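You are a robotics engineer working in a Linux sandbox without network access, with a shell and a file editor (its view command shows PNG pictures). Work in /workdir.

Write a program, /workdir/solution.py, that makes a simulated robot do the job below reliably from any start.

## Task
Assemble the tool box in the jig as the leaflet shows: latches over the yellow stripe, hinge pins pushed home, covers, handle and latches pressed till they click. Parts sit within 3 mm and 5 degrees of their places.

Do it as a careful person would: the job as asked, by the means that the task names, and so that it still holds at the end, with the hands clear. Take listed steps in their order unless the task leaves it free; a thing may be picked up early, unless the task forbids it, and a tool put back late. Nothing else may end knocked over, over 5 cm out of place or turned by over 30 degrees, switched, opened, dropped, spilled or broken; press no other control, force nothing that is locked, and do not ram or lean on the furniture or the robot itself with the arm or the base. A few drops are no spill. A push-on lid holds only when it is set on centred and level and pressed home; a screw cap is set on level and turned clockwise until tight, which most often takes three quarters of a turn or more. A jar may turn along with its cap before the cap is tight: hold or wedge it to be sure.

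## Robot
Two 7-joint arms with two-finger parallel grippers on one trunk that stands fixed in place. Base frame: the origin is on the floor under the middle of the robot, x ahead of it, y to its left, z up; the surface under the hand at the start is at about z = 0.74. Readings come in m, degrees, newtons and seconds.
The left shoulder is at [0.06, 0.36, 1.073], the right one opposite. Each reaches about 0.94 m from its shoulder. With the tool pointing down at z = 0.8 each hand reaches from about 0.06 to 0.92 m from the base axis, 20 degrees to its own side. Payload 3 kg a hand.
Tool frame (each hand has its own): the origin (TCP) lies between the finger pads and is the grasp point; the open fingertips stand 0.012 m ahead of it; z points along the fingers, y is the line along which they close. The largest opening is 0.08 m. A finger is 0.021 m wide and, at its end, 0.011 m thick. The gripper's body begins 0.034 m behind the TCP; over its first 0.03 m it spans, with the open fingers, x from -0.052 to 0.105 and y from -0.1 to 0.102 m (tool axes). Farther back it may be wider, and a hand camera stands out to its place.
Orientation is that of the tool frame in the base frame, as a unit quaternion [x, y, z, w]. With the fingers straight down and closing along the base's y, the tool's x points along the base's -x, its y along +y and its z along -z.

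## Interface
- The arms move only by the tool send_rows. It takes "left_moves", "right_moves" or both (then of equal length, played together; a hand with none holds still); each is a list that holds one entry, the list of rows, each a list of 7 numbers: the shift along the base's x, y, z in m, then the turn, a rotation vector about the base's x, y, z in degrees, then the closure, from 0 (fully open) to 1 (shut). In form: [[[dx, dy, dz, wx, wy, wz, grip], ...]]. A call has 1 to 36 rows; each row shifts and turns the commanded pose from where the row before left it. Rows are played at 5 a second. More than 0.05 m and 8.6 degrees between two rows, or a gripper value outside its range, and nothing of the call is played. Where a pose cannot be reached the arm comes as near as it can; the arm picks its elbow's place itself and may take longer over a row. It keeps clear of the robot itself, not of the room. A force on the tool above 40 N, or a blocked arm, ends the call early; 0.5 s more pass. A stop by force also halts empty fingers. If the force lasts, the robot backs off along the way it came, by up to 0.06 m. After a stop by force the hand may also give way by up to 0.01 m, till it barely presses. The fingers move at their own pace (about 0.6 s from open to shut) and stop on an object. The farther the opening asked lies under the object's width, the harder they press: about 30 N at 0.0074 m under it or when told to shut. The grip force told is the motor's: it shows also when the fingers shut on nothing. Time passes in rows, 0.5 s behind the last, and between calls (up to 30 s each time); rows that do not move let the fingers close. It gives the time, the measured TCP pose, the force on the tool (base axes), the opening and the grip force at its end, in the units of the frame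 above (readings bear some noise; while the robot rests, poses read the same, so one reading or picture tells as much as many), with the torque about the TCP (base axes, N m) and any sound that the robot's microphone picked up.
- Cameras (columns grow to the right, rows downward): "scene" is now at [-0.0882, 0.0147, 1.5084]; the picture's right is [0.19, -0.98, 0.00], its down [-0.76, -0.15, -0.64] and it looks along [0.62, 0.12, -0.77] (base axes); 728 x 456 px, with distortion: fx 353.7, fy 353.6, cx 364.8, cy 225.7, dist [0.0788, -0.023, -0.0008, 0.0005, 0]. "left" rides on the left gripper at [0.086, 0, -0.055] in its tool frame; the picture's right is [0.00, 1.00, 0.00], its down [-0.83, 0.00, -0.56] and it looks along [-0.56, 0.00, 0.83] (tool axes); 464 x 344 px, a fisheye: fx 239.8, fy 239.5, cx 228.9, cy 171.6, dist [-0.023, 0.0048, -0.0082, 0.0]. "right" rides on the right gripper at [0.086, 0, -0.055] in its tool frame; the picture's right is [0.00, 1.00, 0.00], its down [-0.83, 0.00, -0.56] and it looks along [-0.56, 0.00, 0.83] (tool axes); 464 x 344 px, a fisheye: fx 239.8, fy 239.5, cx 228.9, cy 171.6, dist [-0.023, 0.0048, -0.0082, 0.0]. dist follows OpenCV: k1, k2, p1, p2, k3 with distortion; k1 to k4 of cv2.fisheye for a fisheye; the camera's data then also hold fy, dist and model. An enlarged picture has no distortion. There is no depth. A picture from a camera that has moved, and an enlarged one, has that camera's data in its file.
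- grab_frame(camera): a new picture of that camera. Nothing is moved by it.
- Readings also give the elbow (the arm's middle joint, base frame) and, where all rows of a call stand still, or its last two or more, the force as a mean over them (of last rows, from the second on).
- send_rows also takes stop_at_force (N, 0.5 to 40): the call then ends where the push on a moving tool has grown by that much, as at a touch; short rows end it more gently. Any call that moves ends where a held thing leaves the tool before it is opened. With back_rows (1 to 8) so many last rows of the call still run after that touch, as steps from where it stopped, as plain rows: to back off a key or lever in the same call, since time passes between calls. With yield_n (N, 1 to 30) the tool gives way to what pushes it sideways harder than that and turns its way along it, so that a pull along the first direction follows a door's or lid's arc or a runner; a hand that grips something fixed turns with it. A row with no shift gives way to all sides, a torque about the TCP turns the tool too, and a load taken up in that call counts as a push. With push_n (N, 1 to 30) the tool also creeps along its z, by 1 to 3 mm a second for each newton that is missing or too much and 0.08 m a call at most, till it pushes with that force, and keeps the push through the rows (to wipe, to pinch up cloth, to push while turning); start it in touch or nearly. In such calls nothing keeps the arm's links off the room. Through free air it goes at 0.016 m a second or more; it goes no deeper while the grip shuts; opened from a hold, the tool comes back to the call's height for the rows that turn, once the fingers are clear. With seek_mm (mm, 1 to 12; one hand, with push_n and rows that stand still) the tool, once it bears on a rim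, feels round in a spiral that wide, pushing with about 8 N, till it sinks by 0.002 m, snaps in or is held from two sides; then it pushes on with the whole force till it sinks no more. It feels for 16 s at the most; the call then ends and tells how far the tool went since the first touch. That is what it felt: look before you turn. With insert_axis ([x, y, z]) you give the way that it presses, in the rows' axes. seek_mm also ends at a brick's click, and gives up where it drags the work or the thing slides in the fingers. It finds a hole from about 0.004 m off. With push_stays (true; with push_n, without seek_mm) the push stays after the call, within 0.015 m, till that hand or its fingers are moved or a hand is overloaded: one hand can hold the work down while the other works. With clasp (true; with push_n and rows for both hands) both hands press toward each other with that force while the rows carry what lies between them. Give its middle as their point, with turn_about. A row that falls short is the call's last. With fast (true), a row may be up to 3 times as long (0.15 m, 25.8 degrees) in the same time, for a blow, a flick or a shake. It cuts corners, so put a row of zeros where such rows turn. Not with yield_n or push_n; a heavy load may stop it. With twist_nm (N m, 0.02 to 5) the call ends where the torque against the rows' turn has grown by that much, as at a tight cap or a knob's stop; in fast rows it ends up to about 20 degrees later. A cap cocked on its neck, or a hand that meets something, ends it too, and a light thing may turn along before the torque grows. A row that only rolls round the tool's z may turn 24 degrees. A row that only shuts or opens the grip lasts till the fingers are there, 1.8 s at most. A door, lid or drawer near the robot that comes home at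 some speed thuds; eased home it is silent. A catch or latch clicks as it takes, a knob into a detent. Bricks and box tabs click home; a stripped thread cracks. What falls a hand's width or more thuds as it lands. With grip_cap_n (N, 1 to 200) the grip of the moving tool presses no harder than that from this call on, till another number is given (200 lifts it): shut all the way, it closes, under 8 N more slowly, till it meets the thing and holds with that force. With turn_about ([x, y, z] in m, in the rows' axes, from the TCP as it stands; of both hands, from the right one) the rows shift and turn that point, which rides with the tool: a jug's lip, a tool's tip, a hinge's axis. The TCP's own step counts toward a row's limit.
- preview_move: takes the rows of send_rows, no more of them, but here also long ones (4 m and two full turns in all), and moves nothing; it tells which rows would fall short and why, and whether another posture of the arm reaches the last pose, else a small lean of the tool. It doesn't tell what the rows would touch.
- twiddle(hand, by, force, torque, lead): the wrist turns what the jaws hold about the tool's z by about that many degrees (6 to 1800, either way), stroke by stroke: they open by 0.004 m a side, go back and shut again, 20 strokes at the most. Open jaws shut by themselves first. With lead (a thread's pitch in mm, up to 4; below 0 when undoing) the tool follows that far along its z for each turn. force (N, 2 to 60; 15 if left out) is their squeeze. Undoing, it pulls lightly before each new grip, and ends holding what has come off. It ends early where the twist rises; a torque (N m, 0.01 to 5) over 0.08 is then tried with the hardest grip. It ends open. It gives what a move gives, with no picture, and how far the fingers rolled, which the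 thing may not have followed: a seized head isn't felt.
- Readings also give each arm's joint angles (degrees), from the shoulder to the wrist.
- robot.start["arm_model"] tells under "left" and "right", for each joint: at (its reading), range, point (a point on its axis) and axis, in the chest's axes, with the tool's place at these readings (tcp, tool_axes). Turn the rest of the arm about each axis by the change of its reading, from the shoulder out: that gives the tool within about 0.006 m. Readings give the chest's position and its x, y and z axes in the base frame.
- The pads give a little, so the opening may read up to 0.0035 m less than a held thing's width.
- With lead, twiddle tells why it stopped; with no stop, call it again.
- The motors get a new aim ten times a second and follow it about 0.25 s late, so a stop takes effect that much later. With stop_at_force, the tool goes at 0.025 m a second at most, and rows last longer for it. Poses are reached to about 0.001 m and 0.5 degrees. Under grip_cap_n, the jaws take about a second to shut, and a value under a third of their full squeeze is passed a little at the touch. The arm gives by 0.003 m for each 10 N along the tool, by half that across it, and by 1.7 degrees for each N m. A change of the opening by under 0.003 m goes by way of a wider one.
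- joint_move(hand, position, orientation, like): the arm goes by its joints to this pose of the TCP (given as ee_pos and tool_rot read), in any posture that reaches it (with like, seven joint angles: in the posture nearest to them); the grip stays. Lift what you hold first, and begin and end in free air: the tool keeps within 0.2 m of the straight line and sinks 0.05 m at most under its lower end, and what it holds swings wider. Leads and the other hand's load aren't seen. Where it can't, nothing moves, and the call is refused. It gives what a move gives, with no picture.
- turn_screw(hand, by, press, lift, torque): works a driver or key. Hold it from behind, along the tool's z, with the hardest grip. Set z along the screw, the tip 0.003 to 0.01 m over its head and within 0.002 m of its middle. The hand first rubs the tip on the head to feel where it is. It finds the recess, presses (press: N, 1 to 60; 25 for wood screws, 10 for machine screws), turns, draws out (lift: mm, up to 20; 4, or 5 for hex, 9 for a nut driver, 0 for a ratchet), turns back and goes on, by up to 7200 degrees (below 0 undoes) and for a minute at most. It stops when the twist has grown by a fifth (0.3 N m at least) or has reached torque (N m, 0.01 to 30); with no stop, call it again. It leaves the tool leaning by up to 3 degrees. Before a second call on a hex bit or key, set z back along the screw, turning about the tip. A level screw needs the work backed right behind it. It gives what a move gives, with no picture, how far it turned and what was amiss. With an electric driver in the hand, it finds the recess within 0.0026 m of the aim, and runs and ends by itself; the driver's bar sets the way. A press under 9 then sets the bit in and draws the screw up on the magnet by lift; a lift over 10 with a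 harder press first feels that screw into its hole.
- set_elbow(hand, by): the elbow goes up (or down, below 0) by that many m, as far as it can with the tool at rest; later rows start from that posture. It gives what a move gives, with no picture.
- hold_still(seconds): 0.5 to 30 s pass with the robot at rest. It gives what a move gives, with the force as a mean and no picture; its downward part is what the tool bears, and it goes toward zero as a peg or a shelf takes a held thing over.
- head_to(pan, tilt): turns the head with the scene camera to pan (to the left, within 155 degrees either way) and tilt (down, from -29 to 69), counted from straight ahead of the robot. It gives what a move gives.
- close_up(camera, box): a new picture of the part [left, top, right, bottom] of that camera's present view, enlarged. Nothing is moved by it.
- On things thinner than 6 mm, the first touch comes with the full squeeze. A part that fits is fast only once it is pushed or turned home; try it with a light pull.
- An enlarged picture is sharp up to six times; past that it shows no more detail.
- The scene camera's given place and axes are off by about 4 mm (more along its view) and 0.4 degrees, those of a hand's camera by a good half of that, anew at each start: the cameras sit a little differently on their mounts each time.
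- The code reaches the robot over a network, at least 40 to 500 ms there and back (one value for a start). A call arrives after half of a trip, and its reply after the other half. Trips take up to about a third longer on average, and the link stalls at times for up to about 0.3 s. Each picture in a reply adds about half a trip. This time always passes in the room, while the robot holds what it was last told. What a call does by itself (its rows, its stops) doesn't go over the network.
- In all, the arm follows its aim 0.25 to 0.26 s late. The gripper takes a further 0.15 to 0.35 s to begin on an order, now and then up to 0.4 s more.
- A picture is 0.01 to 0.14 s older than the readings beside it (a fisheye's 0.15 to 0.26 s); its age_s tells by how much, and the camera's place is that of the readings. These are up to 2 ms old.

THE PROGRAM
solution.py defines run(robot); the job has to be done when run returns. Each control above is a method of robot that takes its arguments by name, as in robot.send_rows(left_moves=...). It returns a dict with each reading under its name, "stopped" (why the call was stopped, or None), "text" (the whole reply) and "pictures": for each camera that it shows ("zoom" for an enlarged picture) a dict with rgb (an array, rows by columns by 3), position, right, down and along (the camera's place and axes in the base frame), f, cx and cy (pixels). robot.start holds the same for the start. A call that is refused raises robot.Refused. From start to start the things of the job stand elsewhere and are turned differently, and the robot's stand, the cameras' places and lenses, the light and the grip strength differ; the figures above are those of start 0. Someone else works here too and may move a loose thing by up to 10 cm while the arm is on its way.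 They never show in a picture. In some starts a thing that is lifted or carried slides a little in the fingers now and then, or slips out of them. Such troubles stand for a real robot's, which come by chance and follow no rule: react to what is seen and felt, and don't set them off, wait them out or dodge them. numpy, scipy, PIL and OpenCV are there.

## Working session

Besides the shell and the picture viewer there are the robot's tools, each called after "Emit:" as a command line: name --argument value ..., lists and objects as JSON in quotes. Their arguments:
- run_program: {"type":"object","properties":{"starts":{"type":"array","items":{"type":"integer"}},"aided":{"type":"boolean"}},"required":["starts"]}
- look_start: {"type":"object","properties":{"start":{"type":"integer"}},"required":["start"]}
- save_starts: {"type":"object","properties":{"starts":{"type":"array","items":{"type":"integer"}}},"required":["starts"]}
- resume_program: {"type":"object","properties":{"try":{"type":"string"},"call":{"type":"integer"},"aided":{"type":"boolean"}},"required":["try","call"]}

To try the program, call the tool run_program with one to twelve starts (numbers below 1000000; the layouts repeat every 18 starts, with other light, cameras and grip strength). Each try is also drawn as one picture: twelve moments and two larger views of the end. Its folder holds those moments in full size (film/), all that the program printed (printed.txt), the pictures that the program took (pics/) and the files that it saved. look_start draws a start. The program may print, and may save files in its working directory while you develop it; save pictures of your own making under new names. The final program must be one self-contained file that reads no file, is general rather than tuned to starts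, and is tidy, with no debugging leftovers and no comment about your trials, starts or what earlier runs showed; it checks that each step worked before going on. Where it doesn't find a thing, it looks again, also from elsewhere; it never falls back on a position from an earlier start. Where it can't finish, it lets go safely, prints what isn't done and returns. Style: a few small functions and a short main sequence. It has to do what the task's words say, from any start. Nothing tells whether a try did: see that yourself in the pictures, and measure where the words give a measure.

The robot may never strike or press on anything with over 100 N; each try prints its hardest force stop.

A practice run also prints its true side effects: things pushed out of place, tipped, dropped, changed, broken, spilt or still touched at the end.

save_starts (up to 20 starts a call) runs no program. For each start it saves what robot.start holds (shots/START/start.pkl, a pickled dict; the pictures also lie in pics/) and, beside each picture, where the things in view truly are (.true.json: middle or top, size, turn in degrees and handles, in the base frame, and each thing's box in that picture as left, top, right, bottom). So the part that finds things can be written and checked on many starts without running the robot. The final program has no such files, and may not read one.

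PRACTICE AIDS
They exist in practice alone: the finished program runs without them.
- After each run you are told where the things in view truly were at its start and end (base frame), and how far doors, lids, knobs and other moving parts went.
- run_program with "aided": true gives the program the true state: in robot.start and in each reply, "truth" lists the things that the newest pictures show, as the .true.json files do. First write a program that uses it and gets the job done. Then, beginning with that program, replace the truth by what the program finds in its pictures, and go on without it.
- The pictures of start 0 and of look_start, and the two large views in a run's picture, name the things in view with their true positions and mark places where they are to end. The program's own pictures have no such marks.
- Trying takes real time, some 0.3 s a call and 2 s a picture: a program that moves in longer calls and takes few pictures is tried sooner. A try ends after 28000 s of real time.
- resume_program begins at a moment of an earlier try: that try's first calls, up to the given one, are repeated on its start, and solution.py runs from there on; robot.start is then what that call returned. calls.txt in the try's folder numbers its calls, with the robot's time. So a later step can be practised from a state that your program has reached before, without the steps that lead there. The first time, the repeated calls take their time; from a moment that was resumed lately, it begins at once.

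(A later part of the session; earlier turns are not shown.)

```bash
cd /workdir; cat src/d_motion.py src/g_bench.py
```

```text
# ---------------------------------------------------------------- arms

DOWN = turn(y=180)
# Each joint's axis and the link that follows it, from the shoulder out.
LINKS = ((Z, shift()), (Y, shift()), (Z, shift(82.5, 0, 316)), (Y, shift(-82.5, 0, 384)), (Z, shift()), (Y, shift(-88)),
         (Z, shift(z=207)))
UPPER_ARM, FOREARM, UPPER_ARM_SKEW, FOREARM_SKEW, WRIST_OFFSET, WRIST_TO_TCP = 326.6, 392.8, 14.63, 12.13, 88.0, 207.0


def tool_pose(position, spin=0.0, lean=(0.0, 0.0)):
    """The tool points down with its camera toward the robot, is spun about z and then leant about x and y."""
    return shift(*position) @ turn(*lean) @ turn(z=spin) @ DOWN


def dot(a, b):
    return np.sum(a * b, -1, keepdims=True)


def angle_about(axis, start, end):
    return np.degrees(np.arctan2(dot(np.cross(start, end), axis), dot(start, end)))


def corner_angle(side, other, opposite):
    return np.degrees(np.arccos(np.clip((side ** 2 + other ** 2 - opposite ** 2) / (2 * side * other), -1, 1)))


def straight(start, goal, step):
    """Poses along the straight line to the goal, no more than a step and seven degrees apart."""
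    move, swivel = goal[:3, 3] - start[:3, 3], six_of(goal @ inv(start))[3:]
    count = int(max(np.linalg.norm(move) / step, np.linalg.norm(swivel) / 7)) + 1
    return [shift(*start[:3, 3] + k * move) @ turn(*k * swivel) @ shift(*-start[:3, 3]) @ start
            for k in np.arange(1, count + 1) / count]


def camera_pose(picture):
    pose = shift(*1000 * np.asarray(picture["position"]))
    pose[:3, :3] = Rotation.from_matrix(np.c_[picture["right"], picture["down"], picture["along"]]).as_matrix()
    return pose


def box_round(lens, camera, points, least):
    """The box of a camera's picture that holds these points."""
    local = place_of(inv(camera), points)
    spread = np.linalg.norm(local[:, :2], axis=1, keepdims=True) + 1e-9
    angle = np.minimum(np.arctan2(spread, local[:, 2:]), 1.2)
    fisheye = lens.get("model") == "fisheye"
    pixels = (lens["cx"], lens["cy"]) + lens["f"] * local[:, :2] / spread * (angle if fisheye else np.tan(angle))
    size = np.array(np.shape(lens["rgb"])[1::-1])
    if fisheye:
        pixels = np.clip(pixels, size * (0.16, 0), size * (0.84, 0.88))
    low, high = np.clip(pixels.min(0), 0, size), np.clip(pixels.max(0), 0, size)
    half = np.maximum((high - low) / 2 + 4, least / 2)
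    middle = np.clip((low + high) / 2, np.minimum(half, size / 2), size - np.minimum(half, size / 2))
    return [int(v) for v in np.r_[np.maximum(middle - half, 0), np.minimum(middle + half, size)]]


class Trouble(Exception):
    """Something is not as it should be; the step is taken up again after a new look."""


class Arm:
    """One arm with its hand and camera.

    aim: the commanded pose; load: the part held; gripped: the grip it was taken with; hold: its pose in the tool;
    misses: the poses at which something has gone wrong."""

    def __init__(self, robot, name):
        self.robot, self.name, self.reply = robot, name, robot.start
        self.shoulder = 1000 * (np.array(robot.start["chest position"]) + robot.start["arm_model"][name]["point"][0])
        self.side = np.sign(self.shoulder[1])
        self.mirror = np.array([-self.side, 1] * 4)[:7]
        self.lens = robot.start["pictures"][name]
        self.mount = inv(self.tool) @ camera_pose(self.lens)
        self.aim, self.asked, self.zoom = self.tool, self.opening, 1.0
        self.load, self.gripped, self.hold, self.clicked, self.misses = None, None, None, False, []
        self.home = tool_pose((380, self.side * 540, 1130), self.side * 20)

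    @property
    def tool(self):
        pose = shift(*1000 * np.array(self.reply[self.name + "_ee_pos"]))
        pose[:3, :3] = Rotation.from_quat(self.reply[self.name + "_tool_rot"]).as_matrix()
        return pose

    @property
    def opening(self):
        return 1000 * self.reply[self.name + "_width"]

    @property
    def force(self):
        return np.array(self.reply[self.name + "_force"])

    def forward(self, joints):
        pose = shift(*self.shoulder)
        for angle, (axis, link) in zip(joints * self.mirror, LINKS):
            pose = pose @ turn(*angle * axis) @ link
        return pose

    def posture(self, tools):
        """The joint angles that reach these poses with the elbow right over the arm, and the wrist's place."""
        along = tools[..., :3, 2]
        pivot = tools[..., :3, 3] - WRIST_TO_TCP * along - self.shoulder
        forearm = ahead = unit(pivot * (1, 1, 0))
        for _ in range(10):
            hinge = unit(np.cross(forearm, along) + 1e-4 * np.cross(Z, ahead))
            hinge = np.where((dot(forearm, along) > 0.9) & (dot(hinge, np.cross(Z, ahead)) < 0), -hinge, hinge)
            wrist = pivot - WRIST_OFFSET * np.cross(along, hinge)
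            stretch, ahead = np.sqrt(dot(wrist, wrist)), unit(wrist * (1, 1, 0))
            slope = np.degrees(np.arccos(wrist[..., 2:] / stretch))
            upper = slope - corner_angle(UPPER_ARM, stretch, FOREARM) - UPPER_ARM_SKEW
            lower = slope + corner_angle(FOREARM, stretch, UPPER_ARM) + FOREARM_SKEW
            forearm = unit(forearm / 2 + ahead * np.sin(np.radians(lower)) + Z * np.cos(np.radians(lower)))
        joints = np.concatenate([angle_about(Z, X, ahead), upper, 0 * upper, lower - upper,
                                 angle_about(forearm, np.cross(Z, ahead), hinge), angle_about(hinge, forearm, along),
                                 angle_about(along, hinge, tools[..., :3, 1])], -1) * self.mirror
        joints[..., 6] = wrap(joints[..., 6] + 45) - 45
        return joints, wrist

    def strain(self, tools):
        """A cost that grows near a miss and toward the arm's limits, and is endless beyond them."""
        joints, wrist = self.posture(tools)
        stretch, reach = np.linalg.norm(wrist, axis=-1), np.linalg.norm(wrist[..., :2], axis=-1)
        twist, bend, roll = np.abs(joints[..., 4]), joints[..., 5], np.abs(joints[..., 6] + 45)
        from_trunk = np.linalg.norm((wrist + self.shoulder)[..., :2], axis=-1)
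        excess = np.array([(stretch - 630) / 25, (340 - reach) / 30, (40 - bend).clip(max=28) / 12,
                           (twist - 50) / 20, (roll - 110) / 20, (300 - from_trunk) / 30])
        within = (stretch < 705) & (reach > 255) & (bend > -15) & (twist < np.clip(2.4 * bend, 20, 110)) & (roll < 150)
        shunned = sum(8 * np.exp(8 * (np.sum(tools[..., :3, :3] * miss[:3, :3], (-1, -2)) - 3))
                      * (np.linalg.norm(tools[..., :3, 3] - miss[:3, 3], axis=-1) < 80) for miss in self.misses)
        return np.where(within, np.sum(excess.clip(0) ** 2, 0) + shunned, np.inf)

    def arc(self, start, goal):
        """The poses that the tool passes when all joints turn evenly from the one pose to the other."""
        first, last = self.posture(np.array([start, goal]))[0]
        return [self.forward(joints) for joints in np.linspace(first, last, int(np.abs(last - first).max() / 6) + 3)]

    def arrived(self, reply, poses):
        """Takes in the reply to a move through these poses; false if it was stopped or fell short."""
        self.reply, self.aim = reply, poses[-1]
        self.clicked |= "heard: snap" in reply["text"]
        short = reply["stopped"] or max(apart(self.aim, self.tool)) > 12 or "out of reach" in reply["text"]
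        if short:
            way, nearest = unit((poses[-1] - poses[0])[:3, 3]), min(poses, key=lambda pose: sum(apart(pose, self.tool)))
            along = shift(*way * (way @ (self.tool - nearest)[:3, 3])) @ nearest
            self.aim = along if max(apart(along, self.tool)) < 2 else self.tool
        if self.load and (self.opening < 0.8 or "left the tool" in (reply["stopped"] or "")):
            part, self.load = self.load, None
            part.pose, part.lost = self.tool @ self.hold, True
            raise Trouble("the %s has slipped out of the fingers" % part.kind.name)
        return not short

    def play(self, poses, **options):
        """Sends the rows that lead through these poses."""
        poses, closure = np.array([self.aim, *poses]), float(np.clip(1 - self.asked / 80, 0, 1))
        steps = np.diff(np.round(poses[:, :3, 3], 1), axis=0) / 1000
        rows = [[*map(float, step), *map(float, six_of(after @ inv(before))[3:]), closure]
                for step, before, after in zip(steps, poses, poses[1:])]
        return self.arrived(self.robot.send_rows(**{self.name + "_moves": [rows]}, **options), poses)

    def go(self, *goals, step=45.0, rest=0, **options):
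        """Goes straight through the goals, then rests for so many rows; false if it was stopped."""
        poses = [self.aim]
        for goal in goals:
            poses += straight(poses[-1], goal, step)
        poses = poses[1:] + rest * poses[-1:]
        return all(self.play(poses[first:first + 36], **options) for first in range(0, len(poses), 36))

    def swing(self, goal):
        """Goes to the goal by the joints, which also brings the elbow back over the arm."""
        try:
            reply = self.robot.joint_move(hand=self.name, position=list(goal[:3, 3] / 1000), like=list(self.posture(goal)[0]),
                                          orientation=list(Rotation.from_matrix(goal[:3, :3]).as_quat()))
        except self.robot.Refused:
            return self.go(*self.arc(self.aim, goal)[1:-1], goal)
        return self.arrived(reply, [self.aim, goal])

    def settle(self, goal, within=1.0):
        """Goes slowly to the goal, and takes out what friction and the load leave between it and the tool."""
        for _ in range(4):
            self.go(goal, step=5)
            error = six_of(inv(self.aim) @ self.tool)
            self.aim = self.aim @ nudge(0.35 * error)
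            if np.abs(error).max() < within:
                break

    def grip(self, opening):
        self.asked = opening
        self.play([self.aim])

    def look(self, points):
        """An enlarged picture of these points, taken at rest."""
        camera = self.tool @ self.mount
        picture = self.robot.close_up(camera=self.name, box=box_round(self.lens, camera, points, 80))
        return View(picture["pictures"]["zoom"], camera, self.tool, self.opening, self.zoom)


# ---------------------------------------------------------------- the bench: what lies where, and moving over it


class Thing:
    """A part (with its kind) or a fixture (without). A part is loose until it sits in the box, lost until it is seen."""

    def __init__(self, model, pose, kind=None):
        self.model, self.pose, self.kind, self.loose, self.lost = model, pose, kind, kind is not None, False
        self.times_moved = 0

    @property
    def corners(self):
        return place_of(self.pose, self.model.corners)

    @property
    def middle(self):
        return place_of(self.pose, self.model.middle)


class Bench:
    def __init__(self, robot):
        self.robot, self.things, self.named = robot, [], {}
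        self.arms = [Arm(robot, "left"), Arm(robot, "right")]
        self.head, self.head_fix = robot.start["pictures"]["scene"], np.eye(4)
        self.extent = self.handled = self.place = None

    def add(self, model, pose, kind=None):
        self.things.append(Thing(model, pose, kind))
        return self.things[-1]

    def around(self, *left_out):
        """Models and poses of all things but these, the lost ones and those in the hands."""
        left_out += tuple(arm.load for arm in self.arms)
        return [(thing.model, thing.pose) for thing in self.things if thing not in left_out and not thing.lost]

    def other(self, arm):
        return self.arms[1 - self.arms.index(arm)]

    def of_kind(self, kind):
        return [thing for thing in self.things if thing.kind is kind]

    def loose(self):
        return [thing for thing in self.things if thing.loose and not thing.lost]

    def floor(self):
        """The height above which a hand and its load pass over all parts."""
        return max([TABLE_Z + 105] + [thing.corners[:, 2].max() + 20 for thing in self.things if thing.kind and not thing.lost
                                      and thing not in [arm.load for arm in self.arms]])

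    def square(self, pose=UPRIGHT):
        """A pose on the table at that place, square to the jig."""
        return shift(*pose[:2, 3], TABLE_Z) @ turn(z=yaw_of(self.named["jig"].pose))

    def on_table(self, point):
        x, y, _ = place_of(inv(self.named["jig"].pose), point)
        return abs(x) < 650 and -310 < y < 290

    def within_spread(self, point):
        """Whether the point lies among the places at which the things were first found."""
        at = place_of(inv(self.named["jig"].pose), point)[:2]
        return (self.extent[0] < at).all() and (at < self.extent[1]).all()


def cheapest(options, default=None):
    return min(options, key=lambda option: option[0], default=default)


def shapes(arm, tool):
    """The models and poses of a hand and its load, were the tool there."""
    hand = [(hand_model(round(max(arm.asked, arm.opening))), tool)]
    return hand + ([(arm.load.model, tool @ arm.hold)] if arm.load else [])


def lowest(placed):
    return min(place_of(pose, model.corners)[:, 2].min() for model, pose in placed)


def raised(arm, tool, floor):
    return shift(z=max(0, floor - lowest(shapes(arm, tool)))) @ tool


def way_to(bench, arm, goal):
    """Poses between which the arm can swing: up, across and to above the goal, over all parts and clear of the leaflet."""
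    def room(tools):
        return min(min(lowest(shapes(arm, tool)) - floor + 30, *(clearance(*shape, leaflet, 25) for shape in shapes(arm, tool)))
                   for tool in tools)
    leaflet = [(model, pose) for model, pose in bench.around() if model is LEAFLET]
    floor = bench.floor()
    start, end = raised(arm, arm.aim, floor), raised(arm, goal, floor)
    arc, enough, routes = arm.arc(start, end), room([start, end]) - 3, []
    middle = arc[len(arc) // 2]
    if np.linalg.norm((middle - (start + end) / 2)[:3, 3]) < 150 and room(arc) > enough:
        return [start, end]
    for back, up in ((0, 25), (50, 50), (100, 80), (160, 110), (220, 160)):
        via = shift(-back, 0, up) @ middle
        routes.append((min(enough, room(arm.arc(start, via) + arm.arc(via, end))), [start, via, end]))
    return max(routes, key=lambda route: route[0])[1]


def travel(bench, arm, goal):
    """Takes a hand and its load to the goal."""
    far, angle = apart(arm.aim, goal)
    start, *stops = way_to(bench, arm, goal) if far > 25 or angle > 8 else [arm.aim]
    if not ((not stops or arm.go(start)) and all(arm.swing(stop) for stop in stops) and arm.go(goal, rest=2)):
        raise Trouble("the %s hand did not get where it was going" % arm.name)


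def park(bench, *arms):
    for arm in arms:
        if apart(arm.tool, arm.home)[0] > 30:
            travel(bench, arm, arm.home)


def viewpoint(bench, arm, point, spin, distance):
    """A tool pose from which the hand's camera looks at the point, and a cost for it."""
    heading, poses = np.arctan2(*(point - arm.shoulder)[1::-1]), []
    for lean in range(-10, 50, 5):
        tool = tool_pose((0, 0, 0), np.degrees(heading) + spin, lean * np.array([np.sin(heading), -np.cos(heading)]))
        poses.append(shift(*point - place_of(tool @ arm.mount, (0, -0.2 * distance, distance))) @ tool)
    poses = np.array([raised(arm, tool, bench.floor()) for tool in poses])
    costs = arm.strain(poses) + np.abs(np.arange(len(poses)) - 2) * 0.3
    for k in np.argsort(costs):
        if clearance(hand_model(80), poses[k], bench.around(), 20) >= 20:
            eye = place_of(poses[k], arm.mount[:3, 3])
            hidden = any(model.crossed(*place_of(inv(pose), [[point + 10 * Z], [eye]]))[0] for model, pose in bench.around())
            return costs[k] + 8 * hidden, poses[k]
    return np.inf, None


def study(bench, point, radius, distance):
    """Views of what lies round a point, from up to three sides, by the hand that gets there best."""
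    options = []
    for arm in bench.arms:
        poses = [viewpoint(bench, arm, point, spin, distance) for spin in range(-120, 121, 30)]
        options += [(sum(min(cost, 40) for cost, _ in poses[k:k + 5:2]), arm, poses[k:k + 5:2]) for k in range(5)]
    _, arm, poses = cheapest(options)
    park(bench, bench.other(arm))
    views, arm.asked = [], 80
    for cost, tool in poses[::1 if apart(arm.tool, poses[0][1]) < apart(arm.tool, poses[-1][1]) else -1]:
        if cost < np.inf:
            travel(bench, arm, tool)
            views.append(arm.look(point + radius * np.vstack([np.eye(3), -np.eye(3)])))
    return views


def head_views(bench):
    """With the arms out of the way: a view of all that is within reach, and three closer ones."""
    park(bench, *bench.arms)
    views = []
    for xs, ys in (((300, 1080), both(720)), ((300, 1050), (150, 720)), ((300, 900), both(300)), ((300, 1050), (-720, -150))):
        box = box_round(bench.head, camera_pose(bench.head), list(product(xs, ys, (TABLE_Z, TABLE_Z + 60))), 100)
        picture = bench.robot.close_up(camera="scene", box=box)["pictures"]["zoom"]
        views.append(View(picture, bench.head_fix @ camera_pose(picture)))
    return views


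def calibrate(bench):
    """Fits the hand cameras' mounts and the jig's pose to views of the jig from several sides."""
    jig, shots = bench.named["jig"], []
    for arm in bench.arms:
        for spin, x, distance in ((-70, 0, 270), (0, -110, 190), (0, 110, 190), (70, 0, 270)):
            cost, tool = viewpoint(bench, arm, place_of(jig.pose, (x, -20, 0)), spin - 30 * arm.side, distance)
            if cost < np.inf:
                travel(bench, arm, tool)
                view = arm.look(jig.corners)
                found = fit(JIG, jig.pose, [view], (4, 4, 3, 0.5, 0.5, 1), bench.around(jig))
                shots.append((bench.arms.index(arm), Edges(view, JIG, found.pose, bench.around(jig) + hand_in(view), 2), found))
        park(bench, arm)
    shots = [(k, edges, found.pose, *edges.trust(2.0)) for k, edges, found in shots if found.outline > 0.3]
    spread = np.array([3, 3, 3, 0.4, 0.4, 0.4, 0.005] * 2 + [10, 10, 0.2, 0.03, 0.03, 1])

    def misfit(values):
        errors = [values / spread]
        for k, edges, pose, offsets, weights in shots:
            view, own = edges.view, values[7 * k:7 * k + 7]
            seen = view.pose @ inv(view.pose @ nudge(own[:6])) @ jig.pose @ nudge(values[14:]) @ inv(pose)
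            pixels = view.centre + (view.pixels(place_of(seen, edges.points)) - view.centre) * (1 + own[6])
            errors.append((np.sum((pixels - edges.pixels) * edges.normals, 1) - offsets) * np.sqrt(weights))
        return np.concatenate(errors)

    values = least_squares(misfit, np.zeros(20), x_scale=spread, loss="soft_l1").x
    for arm, own in zip(bench.arms, values[:14].reshape(2, 7)):
        arm.mount, arm.zoom = arm.mount @ nudge(own[:6]), arm.zoom * (1 + own[6])
    for thing in bench.things[:3]:
        thing.pose = thing.pose @ nudge(values[14:])


def find_station(bench, views):
    """Finds the jig and the leaflet, and brings all three cameras to agree on the jig."""
    pose = find_jig(views[0])
    if pose is None:
        raise Trouble("the jig is not in sight")
    pose = refit(JIG, pose, views, []).pose
    seen = fit(JIG, pose, [sharpest(views, JIG, pose)], (4, 4, 8, 0.02, 0.02, 1)).pose
    pose = shift(*pose[:2, 3], TABLE_Z + 12) @ turn(z=yaw_of(pose))
    jig, _, _ = (bench.add(model, pose) for model in (JIG, PLATE, STRIPE))
    bench.named["jig"] = jig
    behind = Evidence(views[0], LEAFLET, []).guesses([bench.square()], 4, lambda at: 0 < place_of(inv(pose), at)[1] < 500)
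    for _, guess in behind[:1]:
        bench.add(LEAFLET, fit(LEAFLET, guess, views[:1], (15, 15, 1, 0.3, 0.3, 4)).pose)
    calibrate(bench)
    bench.head_fix = jig.pose @ inv(seen)
    for view in views:
        view.pose = bench.head_fix @ view.pose


def find_pin_block(bench, views):
    """The dark block from which two red heads stand out, and the pins in it."""
    guesses = Evidence(views[0], PIN_BLOCK, bench.around()).guesses([bench.square()], 8, bench.on_table)
    fits = [refit(PIN_HEADS, pose, views, bench.around(), 4) for _, pose in guesses]
    redness = [Evidence(views[2], PIN_HEADS, bench.around()).slide(found.pose, 2)[0] + found.outline for found in fits]
    if fits and max(redness) > 0.5:
        stand = bench.add(PIN_BLOCK, bench.square(fits[np.argmax(redness)].pose))
        for s in SIDES:
            bench.add(PIN, stand.pose @ shift(s * 22, -19, 25.8) @ turn(z=90), KINDS["pin"])


def find_rail(bench, views):
    """The grey rail, which stands in a row with the other stands."""
    for row in [pose for model, pose in bench.around() if model is PIN_BLOCK]:
        moves = np.array(list(product(range(-330, 331, 3), range(-50, 51), [0]))) @ row[:3, :3].T
        pose = scan(RAIL, row, views[2], bench.around(), moves)
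        bench.add(RAIL, bench.square(refit(RAIL, pose, views, bench.around(), 2).pose))


def find_parts(bench, kind, views):
    """Adds the parts of this kind to the bench; those that the views don't show count as lost."""
    rests = resting(kind.model, kind.rests, 360 // min(2, len(kind.twins)))
    if kind.model is DIVIDER:
        rests += [shift(z=4) @ bench.square()]
    if kind.model is LATCH:
        rests += [shift(z=66.4) @ bench.square() @ twin for twin in TWO_WAYS]
    for _ in range(sum(name == kind.name for name, _, _ in STEPS) - len(bench.of_kind(kind))):
        pose = find(kind.model, rests, views, bench.around(), bench.on_table)
        bench.add(kind.model, bench.square(bench.named["jig"].pose) if pose is None else pose, kind).lost = pose is None


def first_survey(bench, views):
    """Finds the parts and their stands, the large ones first."""
    for name in ("body", "lid", "yellow cup", "red cup", "cover", "holder", "divider", "handle"):
        find_parts(bench, KINDS[name], views)
    dividers = [thing.pose for thing in bench.loose() if thing.model is DIVIDER]
    if len(dividers) == 2:
        bench.add(RACK, bench.square(np.mean(dividers, 0)))
    find_pin_block(bench, views)
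    find_rail(bench, views)
    find_parts(bench, KINDS["latch"], views)
    spread = place_of(inv(bench.named["jig"].pose), np.vstack([thing.corners for thing in bench.things]))[:, :2]
    bench.extent = np.array([spread.min(0), np.minimum(spread.max(0), (np.inf, 200))])


def places_to_look(bench, part, views):
    """Where the head sees the part's colour, where the part was, and then all over the table; the nearest first."""
    spots = Evidence(views[0], part.kind.paint, bench.around()).spots(3, TABLE_Z + 15, bench.on_table)
    grid = place_of(bench.named["jig"].pose, list(product(range(-480, 481, 240), (-160, 90), [0])))
    points = [(np.linalg.norm((point - part.middle)[:2]) + extra, np.r_[point[:2], TABLE_Z + 20])
              for some, extra in ((spots, -130), ([part.middle], 0), (grid, 300)) for point in some]
    tried = []
    for _, point in sorted(points, key=lambda pair: pair[0]):
        if all(np.linalg.norm(point - other) > 100 for other in tried):
            tried.append(point)
            yield point


def refit_stands(bench):
    """Corrects the places of the rail and the pins' block from closer by."""
    stands = [thing for thing in bench.things if thing.model in (RAIL, PIN_BLOCK)]
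    views = study(bench, np.mean([stand.middle for stand in stands], 0), 150, 300) if stands else []
    for stand in stands:
        found = fit(stand.model, stand.pose, views, (5, 3, 0.1, 0.05, 0.05, 0.5), bench.around(stand))
        if found.outline > SEEN:
            stand.pose = found.pose


def search(bench, part, views):
    """Looks for a lost part with the hands' cameras."""
    kind, expected = part.kind, [part.pose] + [bench.place] * (bench.place is not None)
    for around in places_to_look(bench, part, views):
        wide = study(bench, around, 130 + part.model.radius / 2, 300)
        for point in gatherings(kind.paint, wide, bench.around(), around, 180) if len(wide) > 1 else ():
            close = study(bench, point, part.model.radius + 25, 190 + part.model.radius / 2)
            pose = examine(kind, close, bench.around(), point, expected) if close else None
            if pose is not None:
                part.pose, part.lost = pose, False
                return


def new_survey(bench, views):
    """Finds the parts that are lost, and those that the head no longer sees where they were."""
    for part in bench.loose():
        part.lost = Evidence(views[0], part.kind.paint, bench.around(part)).slide(part.pose, 6)[0] < -0.3
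    for part in bench.things:
        if part.lost:
            search(bench, part, views)
```

```bash
cd /workdir; cat src/c_fit.py src/e_find.py
```

```text
# ---------------------------------------------------------------- fitting models to pictures

HUES = {"red": (2, 10), "orange": (20, 9), "yellow": (48, 19), "lime": (79, 11), "green": (100, 11), "blue": (221, 20)}


def ramp(values, none, full):
    return np.clip((values - none) / (full - none), 0, 1)


class View:
    """An enlarged picture with its camera's pose; for a hand's camera also the tool's pose and the opening."""

    def __init__(self, picture, pose, tool=None, opening=None, zoom=1.0):
        self.pose, self.tool, self.opening = pose, tool, opening
        self.f, self.centre = zoom * picture["f"], np.array([picture["cx"], picture["cy"]])
        self.rgb = cv2.GaussianBlur(np.asarray(picture["rgb"], np.float32), (0, 0), 0.6)
        self.size = np.array(self.rgb.shape[1::-1])
        self.maps = {}

    def shrunk(self, by):
        small = copy(self)
        small.size, small.f, small.centre, small.maps = self.size // by, self.f / by, (self.centre + 0.5) / by - 0.5, {}
        small.rgb = cv2.resize(self.rgb, small.size, interpolation=cv2.INTER_AREA)
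        return small

    def pixels(self, points):
        local = place_of(inv(self.pose), points)
        return self.centre + self.f * local[..., :2] / np.maximum(local[..., 2:], 1.0)

    def ground(self, pixel, z):
        """The point at height z that is seen at this pixel."""
        ray = self.pose[:3, :3] @ np.r_[(np.asarray(pixel) - self.centre) / self.f, 1]
        return self.pose[:3, 3] + ray * (z - self.pose[2, 3]) / min(ray[2], -1e-3)

    def likeness(self, colour):
        """For each pixel, how much it looks like that colour, from 0 to 1."""
        if colour not in self.maps:
            hue, saturation, value = cv2.split(cv2.cvtColor(self.rgb / 255, cv2.COLOR_RGB2HSV))
            plain = ramp(saturation, 0.5, 0.35)
            table = np.percentile(value, 70)
            if colour == "dark":
                like = plain * ramp(value, 0.7 * table, 0.5 * table)
            elif colour == "pale":
                like = plain * ramp(value, 0.75 * table + 0.25, 0.5 * table + 0.5)
            else:
                middle, spread = HUES[colour]
                like = ramp(np.abs(wrap(hue - middle)), 1.5 * spread, 0.5 * spread)
                like *= ramp(saturation, 0.2, 0.45) * ramp(value, 0.08, 0.18)
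            self.maps[colour] = like.astype(np.float32)
        return self.maps[colour]


def hand_in(view):
    """The fingers that hide a part of a hand camera's view."""
    return [] if view.tool is None else [(hand_as_seen(round(view.opening)), view.tool)]


def sample(image, pixels):
    pixels = pixels.astype(np.float32)
    return cv2.remap(image, pixels[..., 0], pixels[..., 1], cv2.INTER_LINEAR, borderMode=cv2.BORDER_REPLICATE)


class Edges:
    """A model's edges as they should appear in a view, and the picture's contrast across each of them."""

    def __init__(self, view, model, pose, others, reach):
        eye = place_of(inv(pose), view.pose[:3, 3])
        chosen, kind = model.seen_from(eye)
        local, out, _ = model.edge_points(eye, chosen)
        points = place_of(pose, local)
        pixels = view.pixels(points)
        along = view.pixels(place_of(pose, local + model.marks[chosen, 3:6])) - pixels
        outward = view.pixels(place_of(pose, local + out)) - pixels
        keep = ((pixels > 3) & (pixels < view.size - 4)).all(1)
        keep &= np.linalg.norm(along, axis=1) > 0.25 * np.linalg.norm(outward, axis=1)
        for other, at in others:
            back = inv(at) @ pose
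            sight, aside = unit(eye - model.middle), place_of(inv(back), other.middle) - model.middle
            for side in (-1, 1) if np.linalg.norm(np.cross(sight, aside)) < model.radius + other.radius else ():
                near = place_of(back, local + side * out + 2.5 * unit(eye - local))
                keep &= ~other.crossed(near, place_of(back, eye))
        self.view, self.chosen, self.kind = view, chosen[keep], kind[keep]
        self.points, self.pixels, along = points[keep], pixels[keep], unit(along[keep])
        self.normals = np.c_[along[:, 1], -along[:, 0]]
        self.normals *= np.sign(np.sum(self.normals * outward[keep], 1))[:, None]
        self.weights = np.array([0.15, 0.3, 1.0])[self.kind]
        self.scale = view.f / np.linalg.norm(eye - model.middle)
        self.half = int(np.clip(reach * self.scale, 5, 90))
        self.contrast = self.read_contrast(model.colour, along) if keep.any() else np.zeros((0, 2 * self.half + 1))

    def read_contrast(self, colour, along):
        steps = np.arange(-self.half - 3, self.half + 4)[None, :, None]
        lines = self.pixels[:, None] + steps * self.normals[:, None]
        rgb = np.mean([sample(self.view.rgb, lines + k * along[:, None]) for k in (-1.5, 0, 1.5)], 0)
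        jump = np.linalg.norm(rgb[:, 4:-2] - rgb[:, 2:-4], axis=2) / np.sqrt(rgb[:, 3:-3].mean(2) / 128 + 0.1)
        contrast = jump / (jump + 30)
        if colour:
            like = sample(self.view.likeness(colour), lines)
            drop = np.clip(2 * (like[:, :-6] - like[:, 6:]), -0.5, 1)
            contrast *= np.where(self.kind[:, None] == 2, 0.45 + 0.55 * drop, 1)
        return contrast

    def slopes(self, frame):
        """How many pixels each edge moves for a unit nudge of the model in this frame."""
        moves = [frame @ nudge(0.1 * axis) @ inv(frame) for axis in np.eye(6)]
        return np.stack([self.moved(place_of(move, self.points)) / 0.1 for move in moves], 1)

    def moved(self, points):
        return np.sum((self.view.pixels(points) - self.pixels) * self.normals, 1)

    def peaks(self, blur):
        """For each edge the offset of the contrast peak nearest to it, and that peak's height."""
        c, offsets = self.contrast, np.arange(1 - self.half, self.half)
        tops = np.where((c[:, 1:-1] >= c[:, :-2]) & (c[:, 1:-1] > c[:, 2:]), c[:, 1:-1], 0)
        best = np.argmax(tops ** 2 * np.exp(-0.5 * (offsets / blur) ** 2), 1)
        left, top, right = (c[np.arange(len(c)), best + k] for k in range(3))
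        fine = np.clip(0.5 * (left - right) / np.minimum(left - 2 * top + right, -1e-6), -0.5, 0.5)
        return offsets[best] + fine, tops[np.arange(len(c)), best]

    def trust(self, blur):
        """The peaks' offsets, and their weights for a least-squares step."""
        offsets, heights = self.peaks(blur)
        return offsets, self.weights * np.clip(heights / 0.3, 0, 1) ** 2 / (1 + (2 * offsets / blur) ** 2) ** 2

    def matched(self):
        offsets, heights = self.peaks(2.0)
        return (np.abs(offsets) < max(1.3, 0.5 * self.scale)) & (heights > 0.14)


def best_nudge(edge_sets, frame, spread):
    """Searches the nudges within the spread for the one that lays the edges on most contrast."""
    rng = np.random.default_rng(0)
    slopes = [e.slopes(frame) for e in edge_sets]
    tries = rng.normal(size=(2500, 6)) * spread
    for narrow in (0.3, 0.15, 0.07, 0.03):
        score = -0.002 * np.sum((tries / spread) ** 2, 1)
        for e, slope in zip(edge_sets, slopes):
            blur = max(0.8, 0.5 * narrow * np.median(np.linalg.norm(slope * spread, axis=1)))
            soft = cv2.dilate(e.contrast, np.ones((1, 2 * int(blur) + 1), np.uint8))
            soft = cv2.GaussianBlur(soft, (0, 1), blur)
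            columns = np.clip(np.rint(slope @ tries.T).astype(int) + e.half, 0, 2 * e.half)
            score += e.weights @ np.take_along_axis(soft, columns, 1) / e.weights.sum()
        best = tries[np.argsort(-score)[:20]]
        tries = np.vstack([best, np.repeat(best, 40, 0) + rng.normal(size=(800, 6)) * spread * narrow])
    return best[0]


def shown(edge_sets, outer):
    """The share of the outer or the inner edges that the pictures show; less if those of one direction are missing."""
    matched, whole, found = [np.zeros(4)], 1e-6 * np.eye(3), 1e-6 * np.eye(3)
    for e in edge_sets:
        chosen = (e.kind == 2) == outer
        normals = e.normals[chosen] @ e.view.pose[:3, :2].T
        matched.append(e.matched()[chosen])
        whole, found = whole + normals.T @ normals, found + normals.T @ (normals * matched[-1][:, None])
    weakest = np.linalg.eigvals(np.linalg.solve(whole, found)).real.min() if outer else 1
    return min(np.concatenate(matched).mean(), weakest + 0.2)


# A thing counts as seen when a fit shows this share of its outline.
SEEN = 0.4
Fit = namedtuple("Fit", "pose outline inner")


def fit(model, pose, views, spread, others=(), frame=None):
    """Fits a model that lies within about the spread (along and about the frame's axes) of this pose.

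    Gives the pose, and the shares of the outline and of the inner edges that the pictures show there."""
    spread = np.maximum(spread, 1e-3)
    frame = pose @ shift(*model.middle) if frame is None else frame
    total, reach = np.zeros(6), 2.5 * (spread[:3].max() + np.radians(spread[3:].max()) * model.radius)

    def edges_at(reach):
        at = frame @ nudge(total) @ inv(frame) @ pose
        found = [Edges(v, model, at, [*others, *hand_in(v)], reach) for v in views]
        return at, [e for e in found if len(e.kind) >= 6]

    for narrow in (1.0, 0.35):
        at, edge_sets = edges_at(reach * narrow)
        if edge_sets and reach * narrow > 1.5:
            total += best_nudge(edge_sets, frame @ shift(*total[:3]), spread * narrow)
    for blur in (3.0, 2.0, 1.5, 1.5):
        at, edge_sets = edges_at(2.0)
        normal, pull = np.diag(spread ** -2.0), -total / spread ** 2
        for e in edge_sets:
            slope, (offsets, weights) = e.slopes(frame @ shift(*total[:3])), e.trust(blur * max(1, e.scale / 4))
            weights = weights / max(1, (e.scale / 3) ** 2)
            normal, pull = normal + slope.T @ (slope * weights[:, None]), pull + slope.T @ (offsets * weights)
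        total += np.linalg.solve(normal, pull)
    at, edge_sets = edges_at(2.0)
    return Fit(at, shown(edge_sets, True), shown(edge_sets, False))


# ---------------------------------------------------------------- finding things


def silhouette(view, placed, corner=(0, 0), size=None):
    """The pixels that these models, each at its pose, cover in a window of the view."""
    mask = np.zeros((view.size if size is None else size)[::-1], np.uint8)
    for model, pose in placed:
        for solid in model.solids:
            pixels = np.clip(view.pixels(place_of(pose, solid.corners)) - corner, -4000, 4000)
            cv2.fillConvexPoly(mask, cv2.convexHull(np.rint(4 * pixels).astype(np.int32)), 1, shift=2)
    return mask


def grown(mask, by):
    return cv2.dilate(mask, cv2.getStructuringElement(cv2.MORPH_ELLIPSE, (2 * by + 1, 2 * by + 1)))


def upright_frame(model, pose):
    """A frame along the base's axes in the middle of the model."""
    return shift(*place_of(pose, model.middle))


class Evidence:
    """Where a view shows a model's colour that no known thing explains."""

    def __init__(self, view, model, known):
        self.view, self.model = view, model
        like = view.likeness(model.colour)
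        own = grown(silhouette(view, [(m, p) for m, p in known if m.colour == model.colour]), 2)
        hidden = silhouette(view, [(m, p) for m, p in known + hand_in(view) if m not in (PLATE, STRIPE)])
        self.free = like * (1 - own)
        self.inside = np.where(hidden | own, self.free, 2 * like - 1)

    def density(self, distance):
        """How much of the colour lies together round each pixel, and within how many pixels."""
        radius = max(2, int(0.6 * np.median(self.model.half) * self.view.f / distance))
        return cv2.blur(cv2.blur(self.free, (radius + 1,) * 2), (radius + 1,) * 2), radius

    def spots(self, count, height, allowed):
        """Points at that height where most of the colour lies together."""
        dense, radius = self.density(np.linalg.norm(self.view.ground(self.view.size / 2, height) - self.view.pose[:3, 3]))
        spots = []
        while len(spots) < count and dense.max() > 0.1:
            at = cv2.minMaxLoc(dense)[3]
            cv2.circle(dense, at, 3 * radius, 0, -1)
            spots += [spot for spot in [self.view.ground(at, height)] if allowed(spot)]
        return spots

    def slide(self, pose, reach):
        """Slides the silhouette over the picture by up to reach; gives the best score and the pose for it."""
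        view = self.view
        pixels, middle = view.pixels(place_of(pose, self.model.corners)), place_of(pose, self.model.middle)
        reach = int(reach * view.f / np.linalg.norm(middle - view.pose[:3, 3]))
        corner = np.floor(pixels.min(0)).astype(int) - 5
        size = np.minimum(np.ceil(pixels.max(0)).astype(int) + 6 - corner, view.size)
        mask = silhouette(view, [(self.model, pose)], corner, size)
        move = np.float32([[1, 0, reach - corner[0]], [0, 1, reach - corner[1]]])
        scores = sum(cv2.matchTemplate(cv2.warpAffine(image, move, size + 2 * reach), np.float32(shape), cv2.TM_CCORR)
                     for image, shape in ((self.inside, mask), (-self.free, grown(mask, 4) - grown(mask, 1))))
        _, best, _, at = cv2.minMaxLoc(scores)
        there = view.ground(view.pixels(middle) + at - reach, middle[2])
        return best / max(mask.sum(), 1), shift(*there - middle) @ pose

    def guesses(self, rests, count, allowed):
        """Scores and poses, the best first, for the model resting in one of these ways."""
        found = []
        for spot in self.spots(count, place_of(rests[0], self.model.middle)[2], allowed):
            for rest in rests:
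                middle = place_of(rest, self.model.middle)
                there = self.view.ground(self.view.pixels(spot), middle[2])
                found.append(self.slide(shift(*there - middle) @ rest, 0.6 * self.model.radius))
        return sorted((g for g in found if allowed(place_of(g[1], self.model.middle))), key=lambda g: -g[0])


def resting(model, rotations, span=360, height=TABLE_Z):
    """The model on the table in each of these ways, at every tenth degree of that span."""
    poses = [shift(z=height - place_of(rotation, model.corners)[:, 2].min()) @ rotation for rotation in rotations]
    return [turn(z=yaw) @ pose for pose in poses for yaw in range(0, span, 10)]


def find_jig(view):
    """The jig's rough pose: a long, narrow yellow patch with the red blocks beside it."""
    blocks, found = Evidence(view, JIG, []), [(0.0, None)]
    for contour in cv2.findContours(np.uint8(view.likeness("yellow") > 0.4), cv2.RETR_LIST, cv2.CHAIN_APPROX_NONE)[0]:
        points = np.float32([view.ground(pixel, TABLE_Z + 12)[:2] for pixel in contour[:, 0]])
        middle, (length, width), angle = cv2.minAreaRect(points)
        if 50 < max(length, width) < 230 and min(length, width) < 30:
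            for yaw, off in product((0, 180), (-4, 0, 4)):
                pose = shift(*middle, TABLE_Z + 12) @ turn(z=angle + 90 * (width > length) + yaw + off)
                found.append(blocks.slide(pose @ shift(y=-STRIPE.middle[1]), 80))
    return max(found, key=lambda guess: guess[0])[1]


def sharpest(views, model, pose):
    """The view that shows the model there largest, of those that show it whole."""
    def worth(view):
        pixels = view.pixels(place_of(pose, model.points))
        return np.mean(((pixels > 0) & (pixels < view.size)).all(1)) ** 4 * view.f
    return max(views, key=worth)


def refit(model, pose, views, known, spread=3.0):
    """Fits a model that rests near this pose. Its size in the picture may be off; its height is kept."""
    view = sharpest(views, model, pose)
    found = fit(model, pose, [view], (spread, spread, 3, 0.2, 0.2, 4), known, upright_frame(model, pose))
    middle = place_of(found.pose, model.middle)
    level = view.ground(view.pixels(middle), place_of(pose, model.middle)[2])
    return found._replace(pose=shift(*level - middle) @ found.pose)


def find(model, rests, views, known, allowed, least=0.6):
    """The best pose for the model in the first view, checked by its edges; None if it isn't there."""
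    guesses, tried, best = Evidence(views[0], model, known).guesses(rests, 8, allowed), [], (least, None)
    for score, pose in guesses:
        gaps = [apart(pose, other, model.middle) for other in tried]
        if len(tried) < 6 and score > max(0, guesses[0][0] - 0.3) and all(far > 20 or angle > 35 for far, angle in gaps):
            tried.append(pose)
            found = refit(model, pose, views, known, max(3.0, model.radius / 25))
            best = max(best, (found.outline + found.inner + 0.3 * score, found.pose), key=lambda pair: pair[0])
    return best[1]


def scan(model, pose, view, known, moves):
    """For a thing with no colour of its own: the pose, of those so moved, that lays its edges on most contrast."""
    edges, seen = Edges(view, model, pose, [], 2), 1 - grown(silhouette(view, known), 2)
    pixels = view.pixels(edges.points + moves[:, None])
    jump = np.linalg.norm(sample(view.rgb, pixels + edges.normals) - sample(view.rgb, pixels - edges.normals), axis=2)
    scores = np.where(sample(seen, pixels), jump / (jump + 20), 0.25) @ np.sqrt(edges.weights)
    return shift(*moves[np.argmax(scores)]) @ pose


def gatherings(model, views, known, around, reach):
    """Points in space near this one where two or more views show the model's colour, the likeliest first."""
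    steps = np.arange(-reach, reach, 5)
    grid = np.array(list(product(around[0] + steps, around[1] + steps, TABLE_Z + np.arange(3, 140, 6))))
    levels = []
    for view in views:
        dense, _ = Evidence(view, model, known).density(np.linalg.norm(around - view.pose[:3, 3]))
        columns, rows = np.int32(np.clip(view.pixels(grid) + 1.5, 0, view.size + 1)).T
        levels.append(np.pad(dense, 1)[rows, columns])
    levels = np.sort(levels, 0)
    level, found = levels[-2] + 0.5 * levels[0], []
    while len(found) < 2 and level.max() > 0.25:
        near = np.linalg.norm(grid - grid[np.argmax(level)], axis=1) < model.radius + 25
        found.append(grid[near & (level > 0.75 * level.max())].mean(0))
        level[near] = 0
    return found


def attitudes(twins, fine):
    """Turns that lay a part on each of its six sides; if fine, also those between. Twins count once."""
    ups = []
    for up in DIRECTIONS:
        if (fine or np.abs(up).max() > 0.99) and all(up @ twin[:3, :3] @ other < 0.98 for twin in twins for other in ups):
            ups.append(up)
    tilts = [turn(*Rotation.align_vectors([Z, unit(Y + X)], [up, unit(Y + X)], [1, 1e-6])[0].as_rotvec(degrees=True)) for up in ups]
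    return [turn(z=yaw) @ tilt for tilt in tilts for yaw in range(0, 360, 20)]


def overlay(evidence, pose, reach):
    """Slides the silhouette in every view; gives the mean score, and the pose on which the views agree best."""
    model, normal, pull, scores = evidence[0].model, 1e-3 * np.eye(3), np.zeros(3), []
    middle, moves = place_of(pose, model.middle), []
    for each in evidence:
        score, slid = each.slide(pose, reach)
        sight = unit(place_of(slid, model.middle) - each.view.pose[:3, 3])
        across = np.eye(3) - np.outer(sight, sight)
        scores.append(score)
        moves.append((across, (slid - pose)[:3, 3]))
        normal, pull = normal + max(score, 0.05) * across, pull + max(score, 0.05) * across @ moves[-1][1]
    move = np.linalg.solve(normal, pull)
    discord = np.mean([np.linalg.norm(across @ (own - move)) for across, own in moves]) / model.radius
    return np.mean(scores) - discord, shift(*move) @ pose


def distinct(kind, scored, count):
    """The best few poses, of which no two are much alike."""
    kept = []
    for _, pose in sorted(scored, key=lambda pair: -pair[0]):
        turns = np.array([pose @ twin for twin in kind.twins])[:, :3, :3]
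        if len(kept) < count and all(np.sum(turns * other[:3, :3], (1, 2)).max() < 2.9 for other in kept):
            kept.append(pose)
    return kept


def likely_poses(kind, views, known, point, fine):
    """Poses round this point in which the part's silhouette covers its colour in all views."""
    evidence, paint, rng = [Evidence(view.shrunk(4), kind.paint, known) for view in views], kind.paint, np.random.default_rng(0)
    scored = [overlay(evidence, shift(*point) @ attitude @ shift(*-paint.middle), 0.6 * paint.radius + 5)
              for attitude in attitudes(kind.twins, fine)]
    poses = distinct(kind, scored, 20 if fine or paint is not kind.model else 10)
    for spread in (9, 4) * fine:
        poses = [max((overlay(evidence, pose @ shift(*paint.middle) @ turn(*rng.normal(size=3) * spread * (k > 0))
                              @ shift(*-paint.middle), 0.25 * paint.radius) for k in range(20)), key=lambda pair: pair[0])[1]
                 for pose in poses]
    return poses


def levelled(model, pose):
    """The pose laid exactly flat on the table if it nearly is."""
    middle, up = place_of(pose, model.middle), np.round(pose[2, :3])
    flat = shift(*middle) @ turn(*np.degrees(np.cross(pose[:3, :3] @ up, Z))) @ shift(*-middle) @ pose
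    flat = shift(z=TABLE_Z - place_of(flat, model.corners)[:, 2].min()) @ flat
    return flat if np.abs(place_of(flat, model.corners) - place_of(pose, model.corners)).max() < 1.8 else pose


def judged(model, pose, views, known, spreads):
    """Fits the model freely near this pose; gives a score and the pose."""
    for far, angle in spreads:
        found = fit(model, pose, views, (far,) * 3 + (angle,) * 3, known)
        pose = found.pose
    return found.outline + 0.6 * found.inner, levelled(model, pose)


def unsupported(model, pose, known):
    """By how much the model would float there, or reach into something."""
    return abs(min(clearance(model, pose, known), place_of(pose, model.corners)[:, 2].min() - TABLE_Z))


def examine(kind, views, known, point, expected):
    """The pose of a part that lies anyhow near this point, perhaps at one of the expected poses; None if it isn't there."""
    model = kind.model
    scored = [(0.0, None)] + [judged(model, pose, views, known, [(2.5, 3)]) for pose in expected
                              if np.linalg.norm(place_of(pose, model.middle) - point) < model.radius + 20]
    for fine in (False, True):
        for guess in likely_poses(kind, views, known, point, fine) if max(score for score, _ in scored) < 1.05 else ():
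            score, pose = judged(model, guess, views, known, [(3, 7), (1.5, 3)])
            scored.append((score - 0.05 * max(0, unsupported(model, pose, known) - 2), pose))
    score, pose = max(scored, key=lambda pair: pair[0])
    return pose if score > 0.55 else None
```

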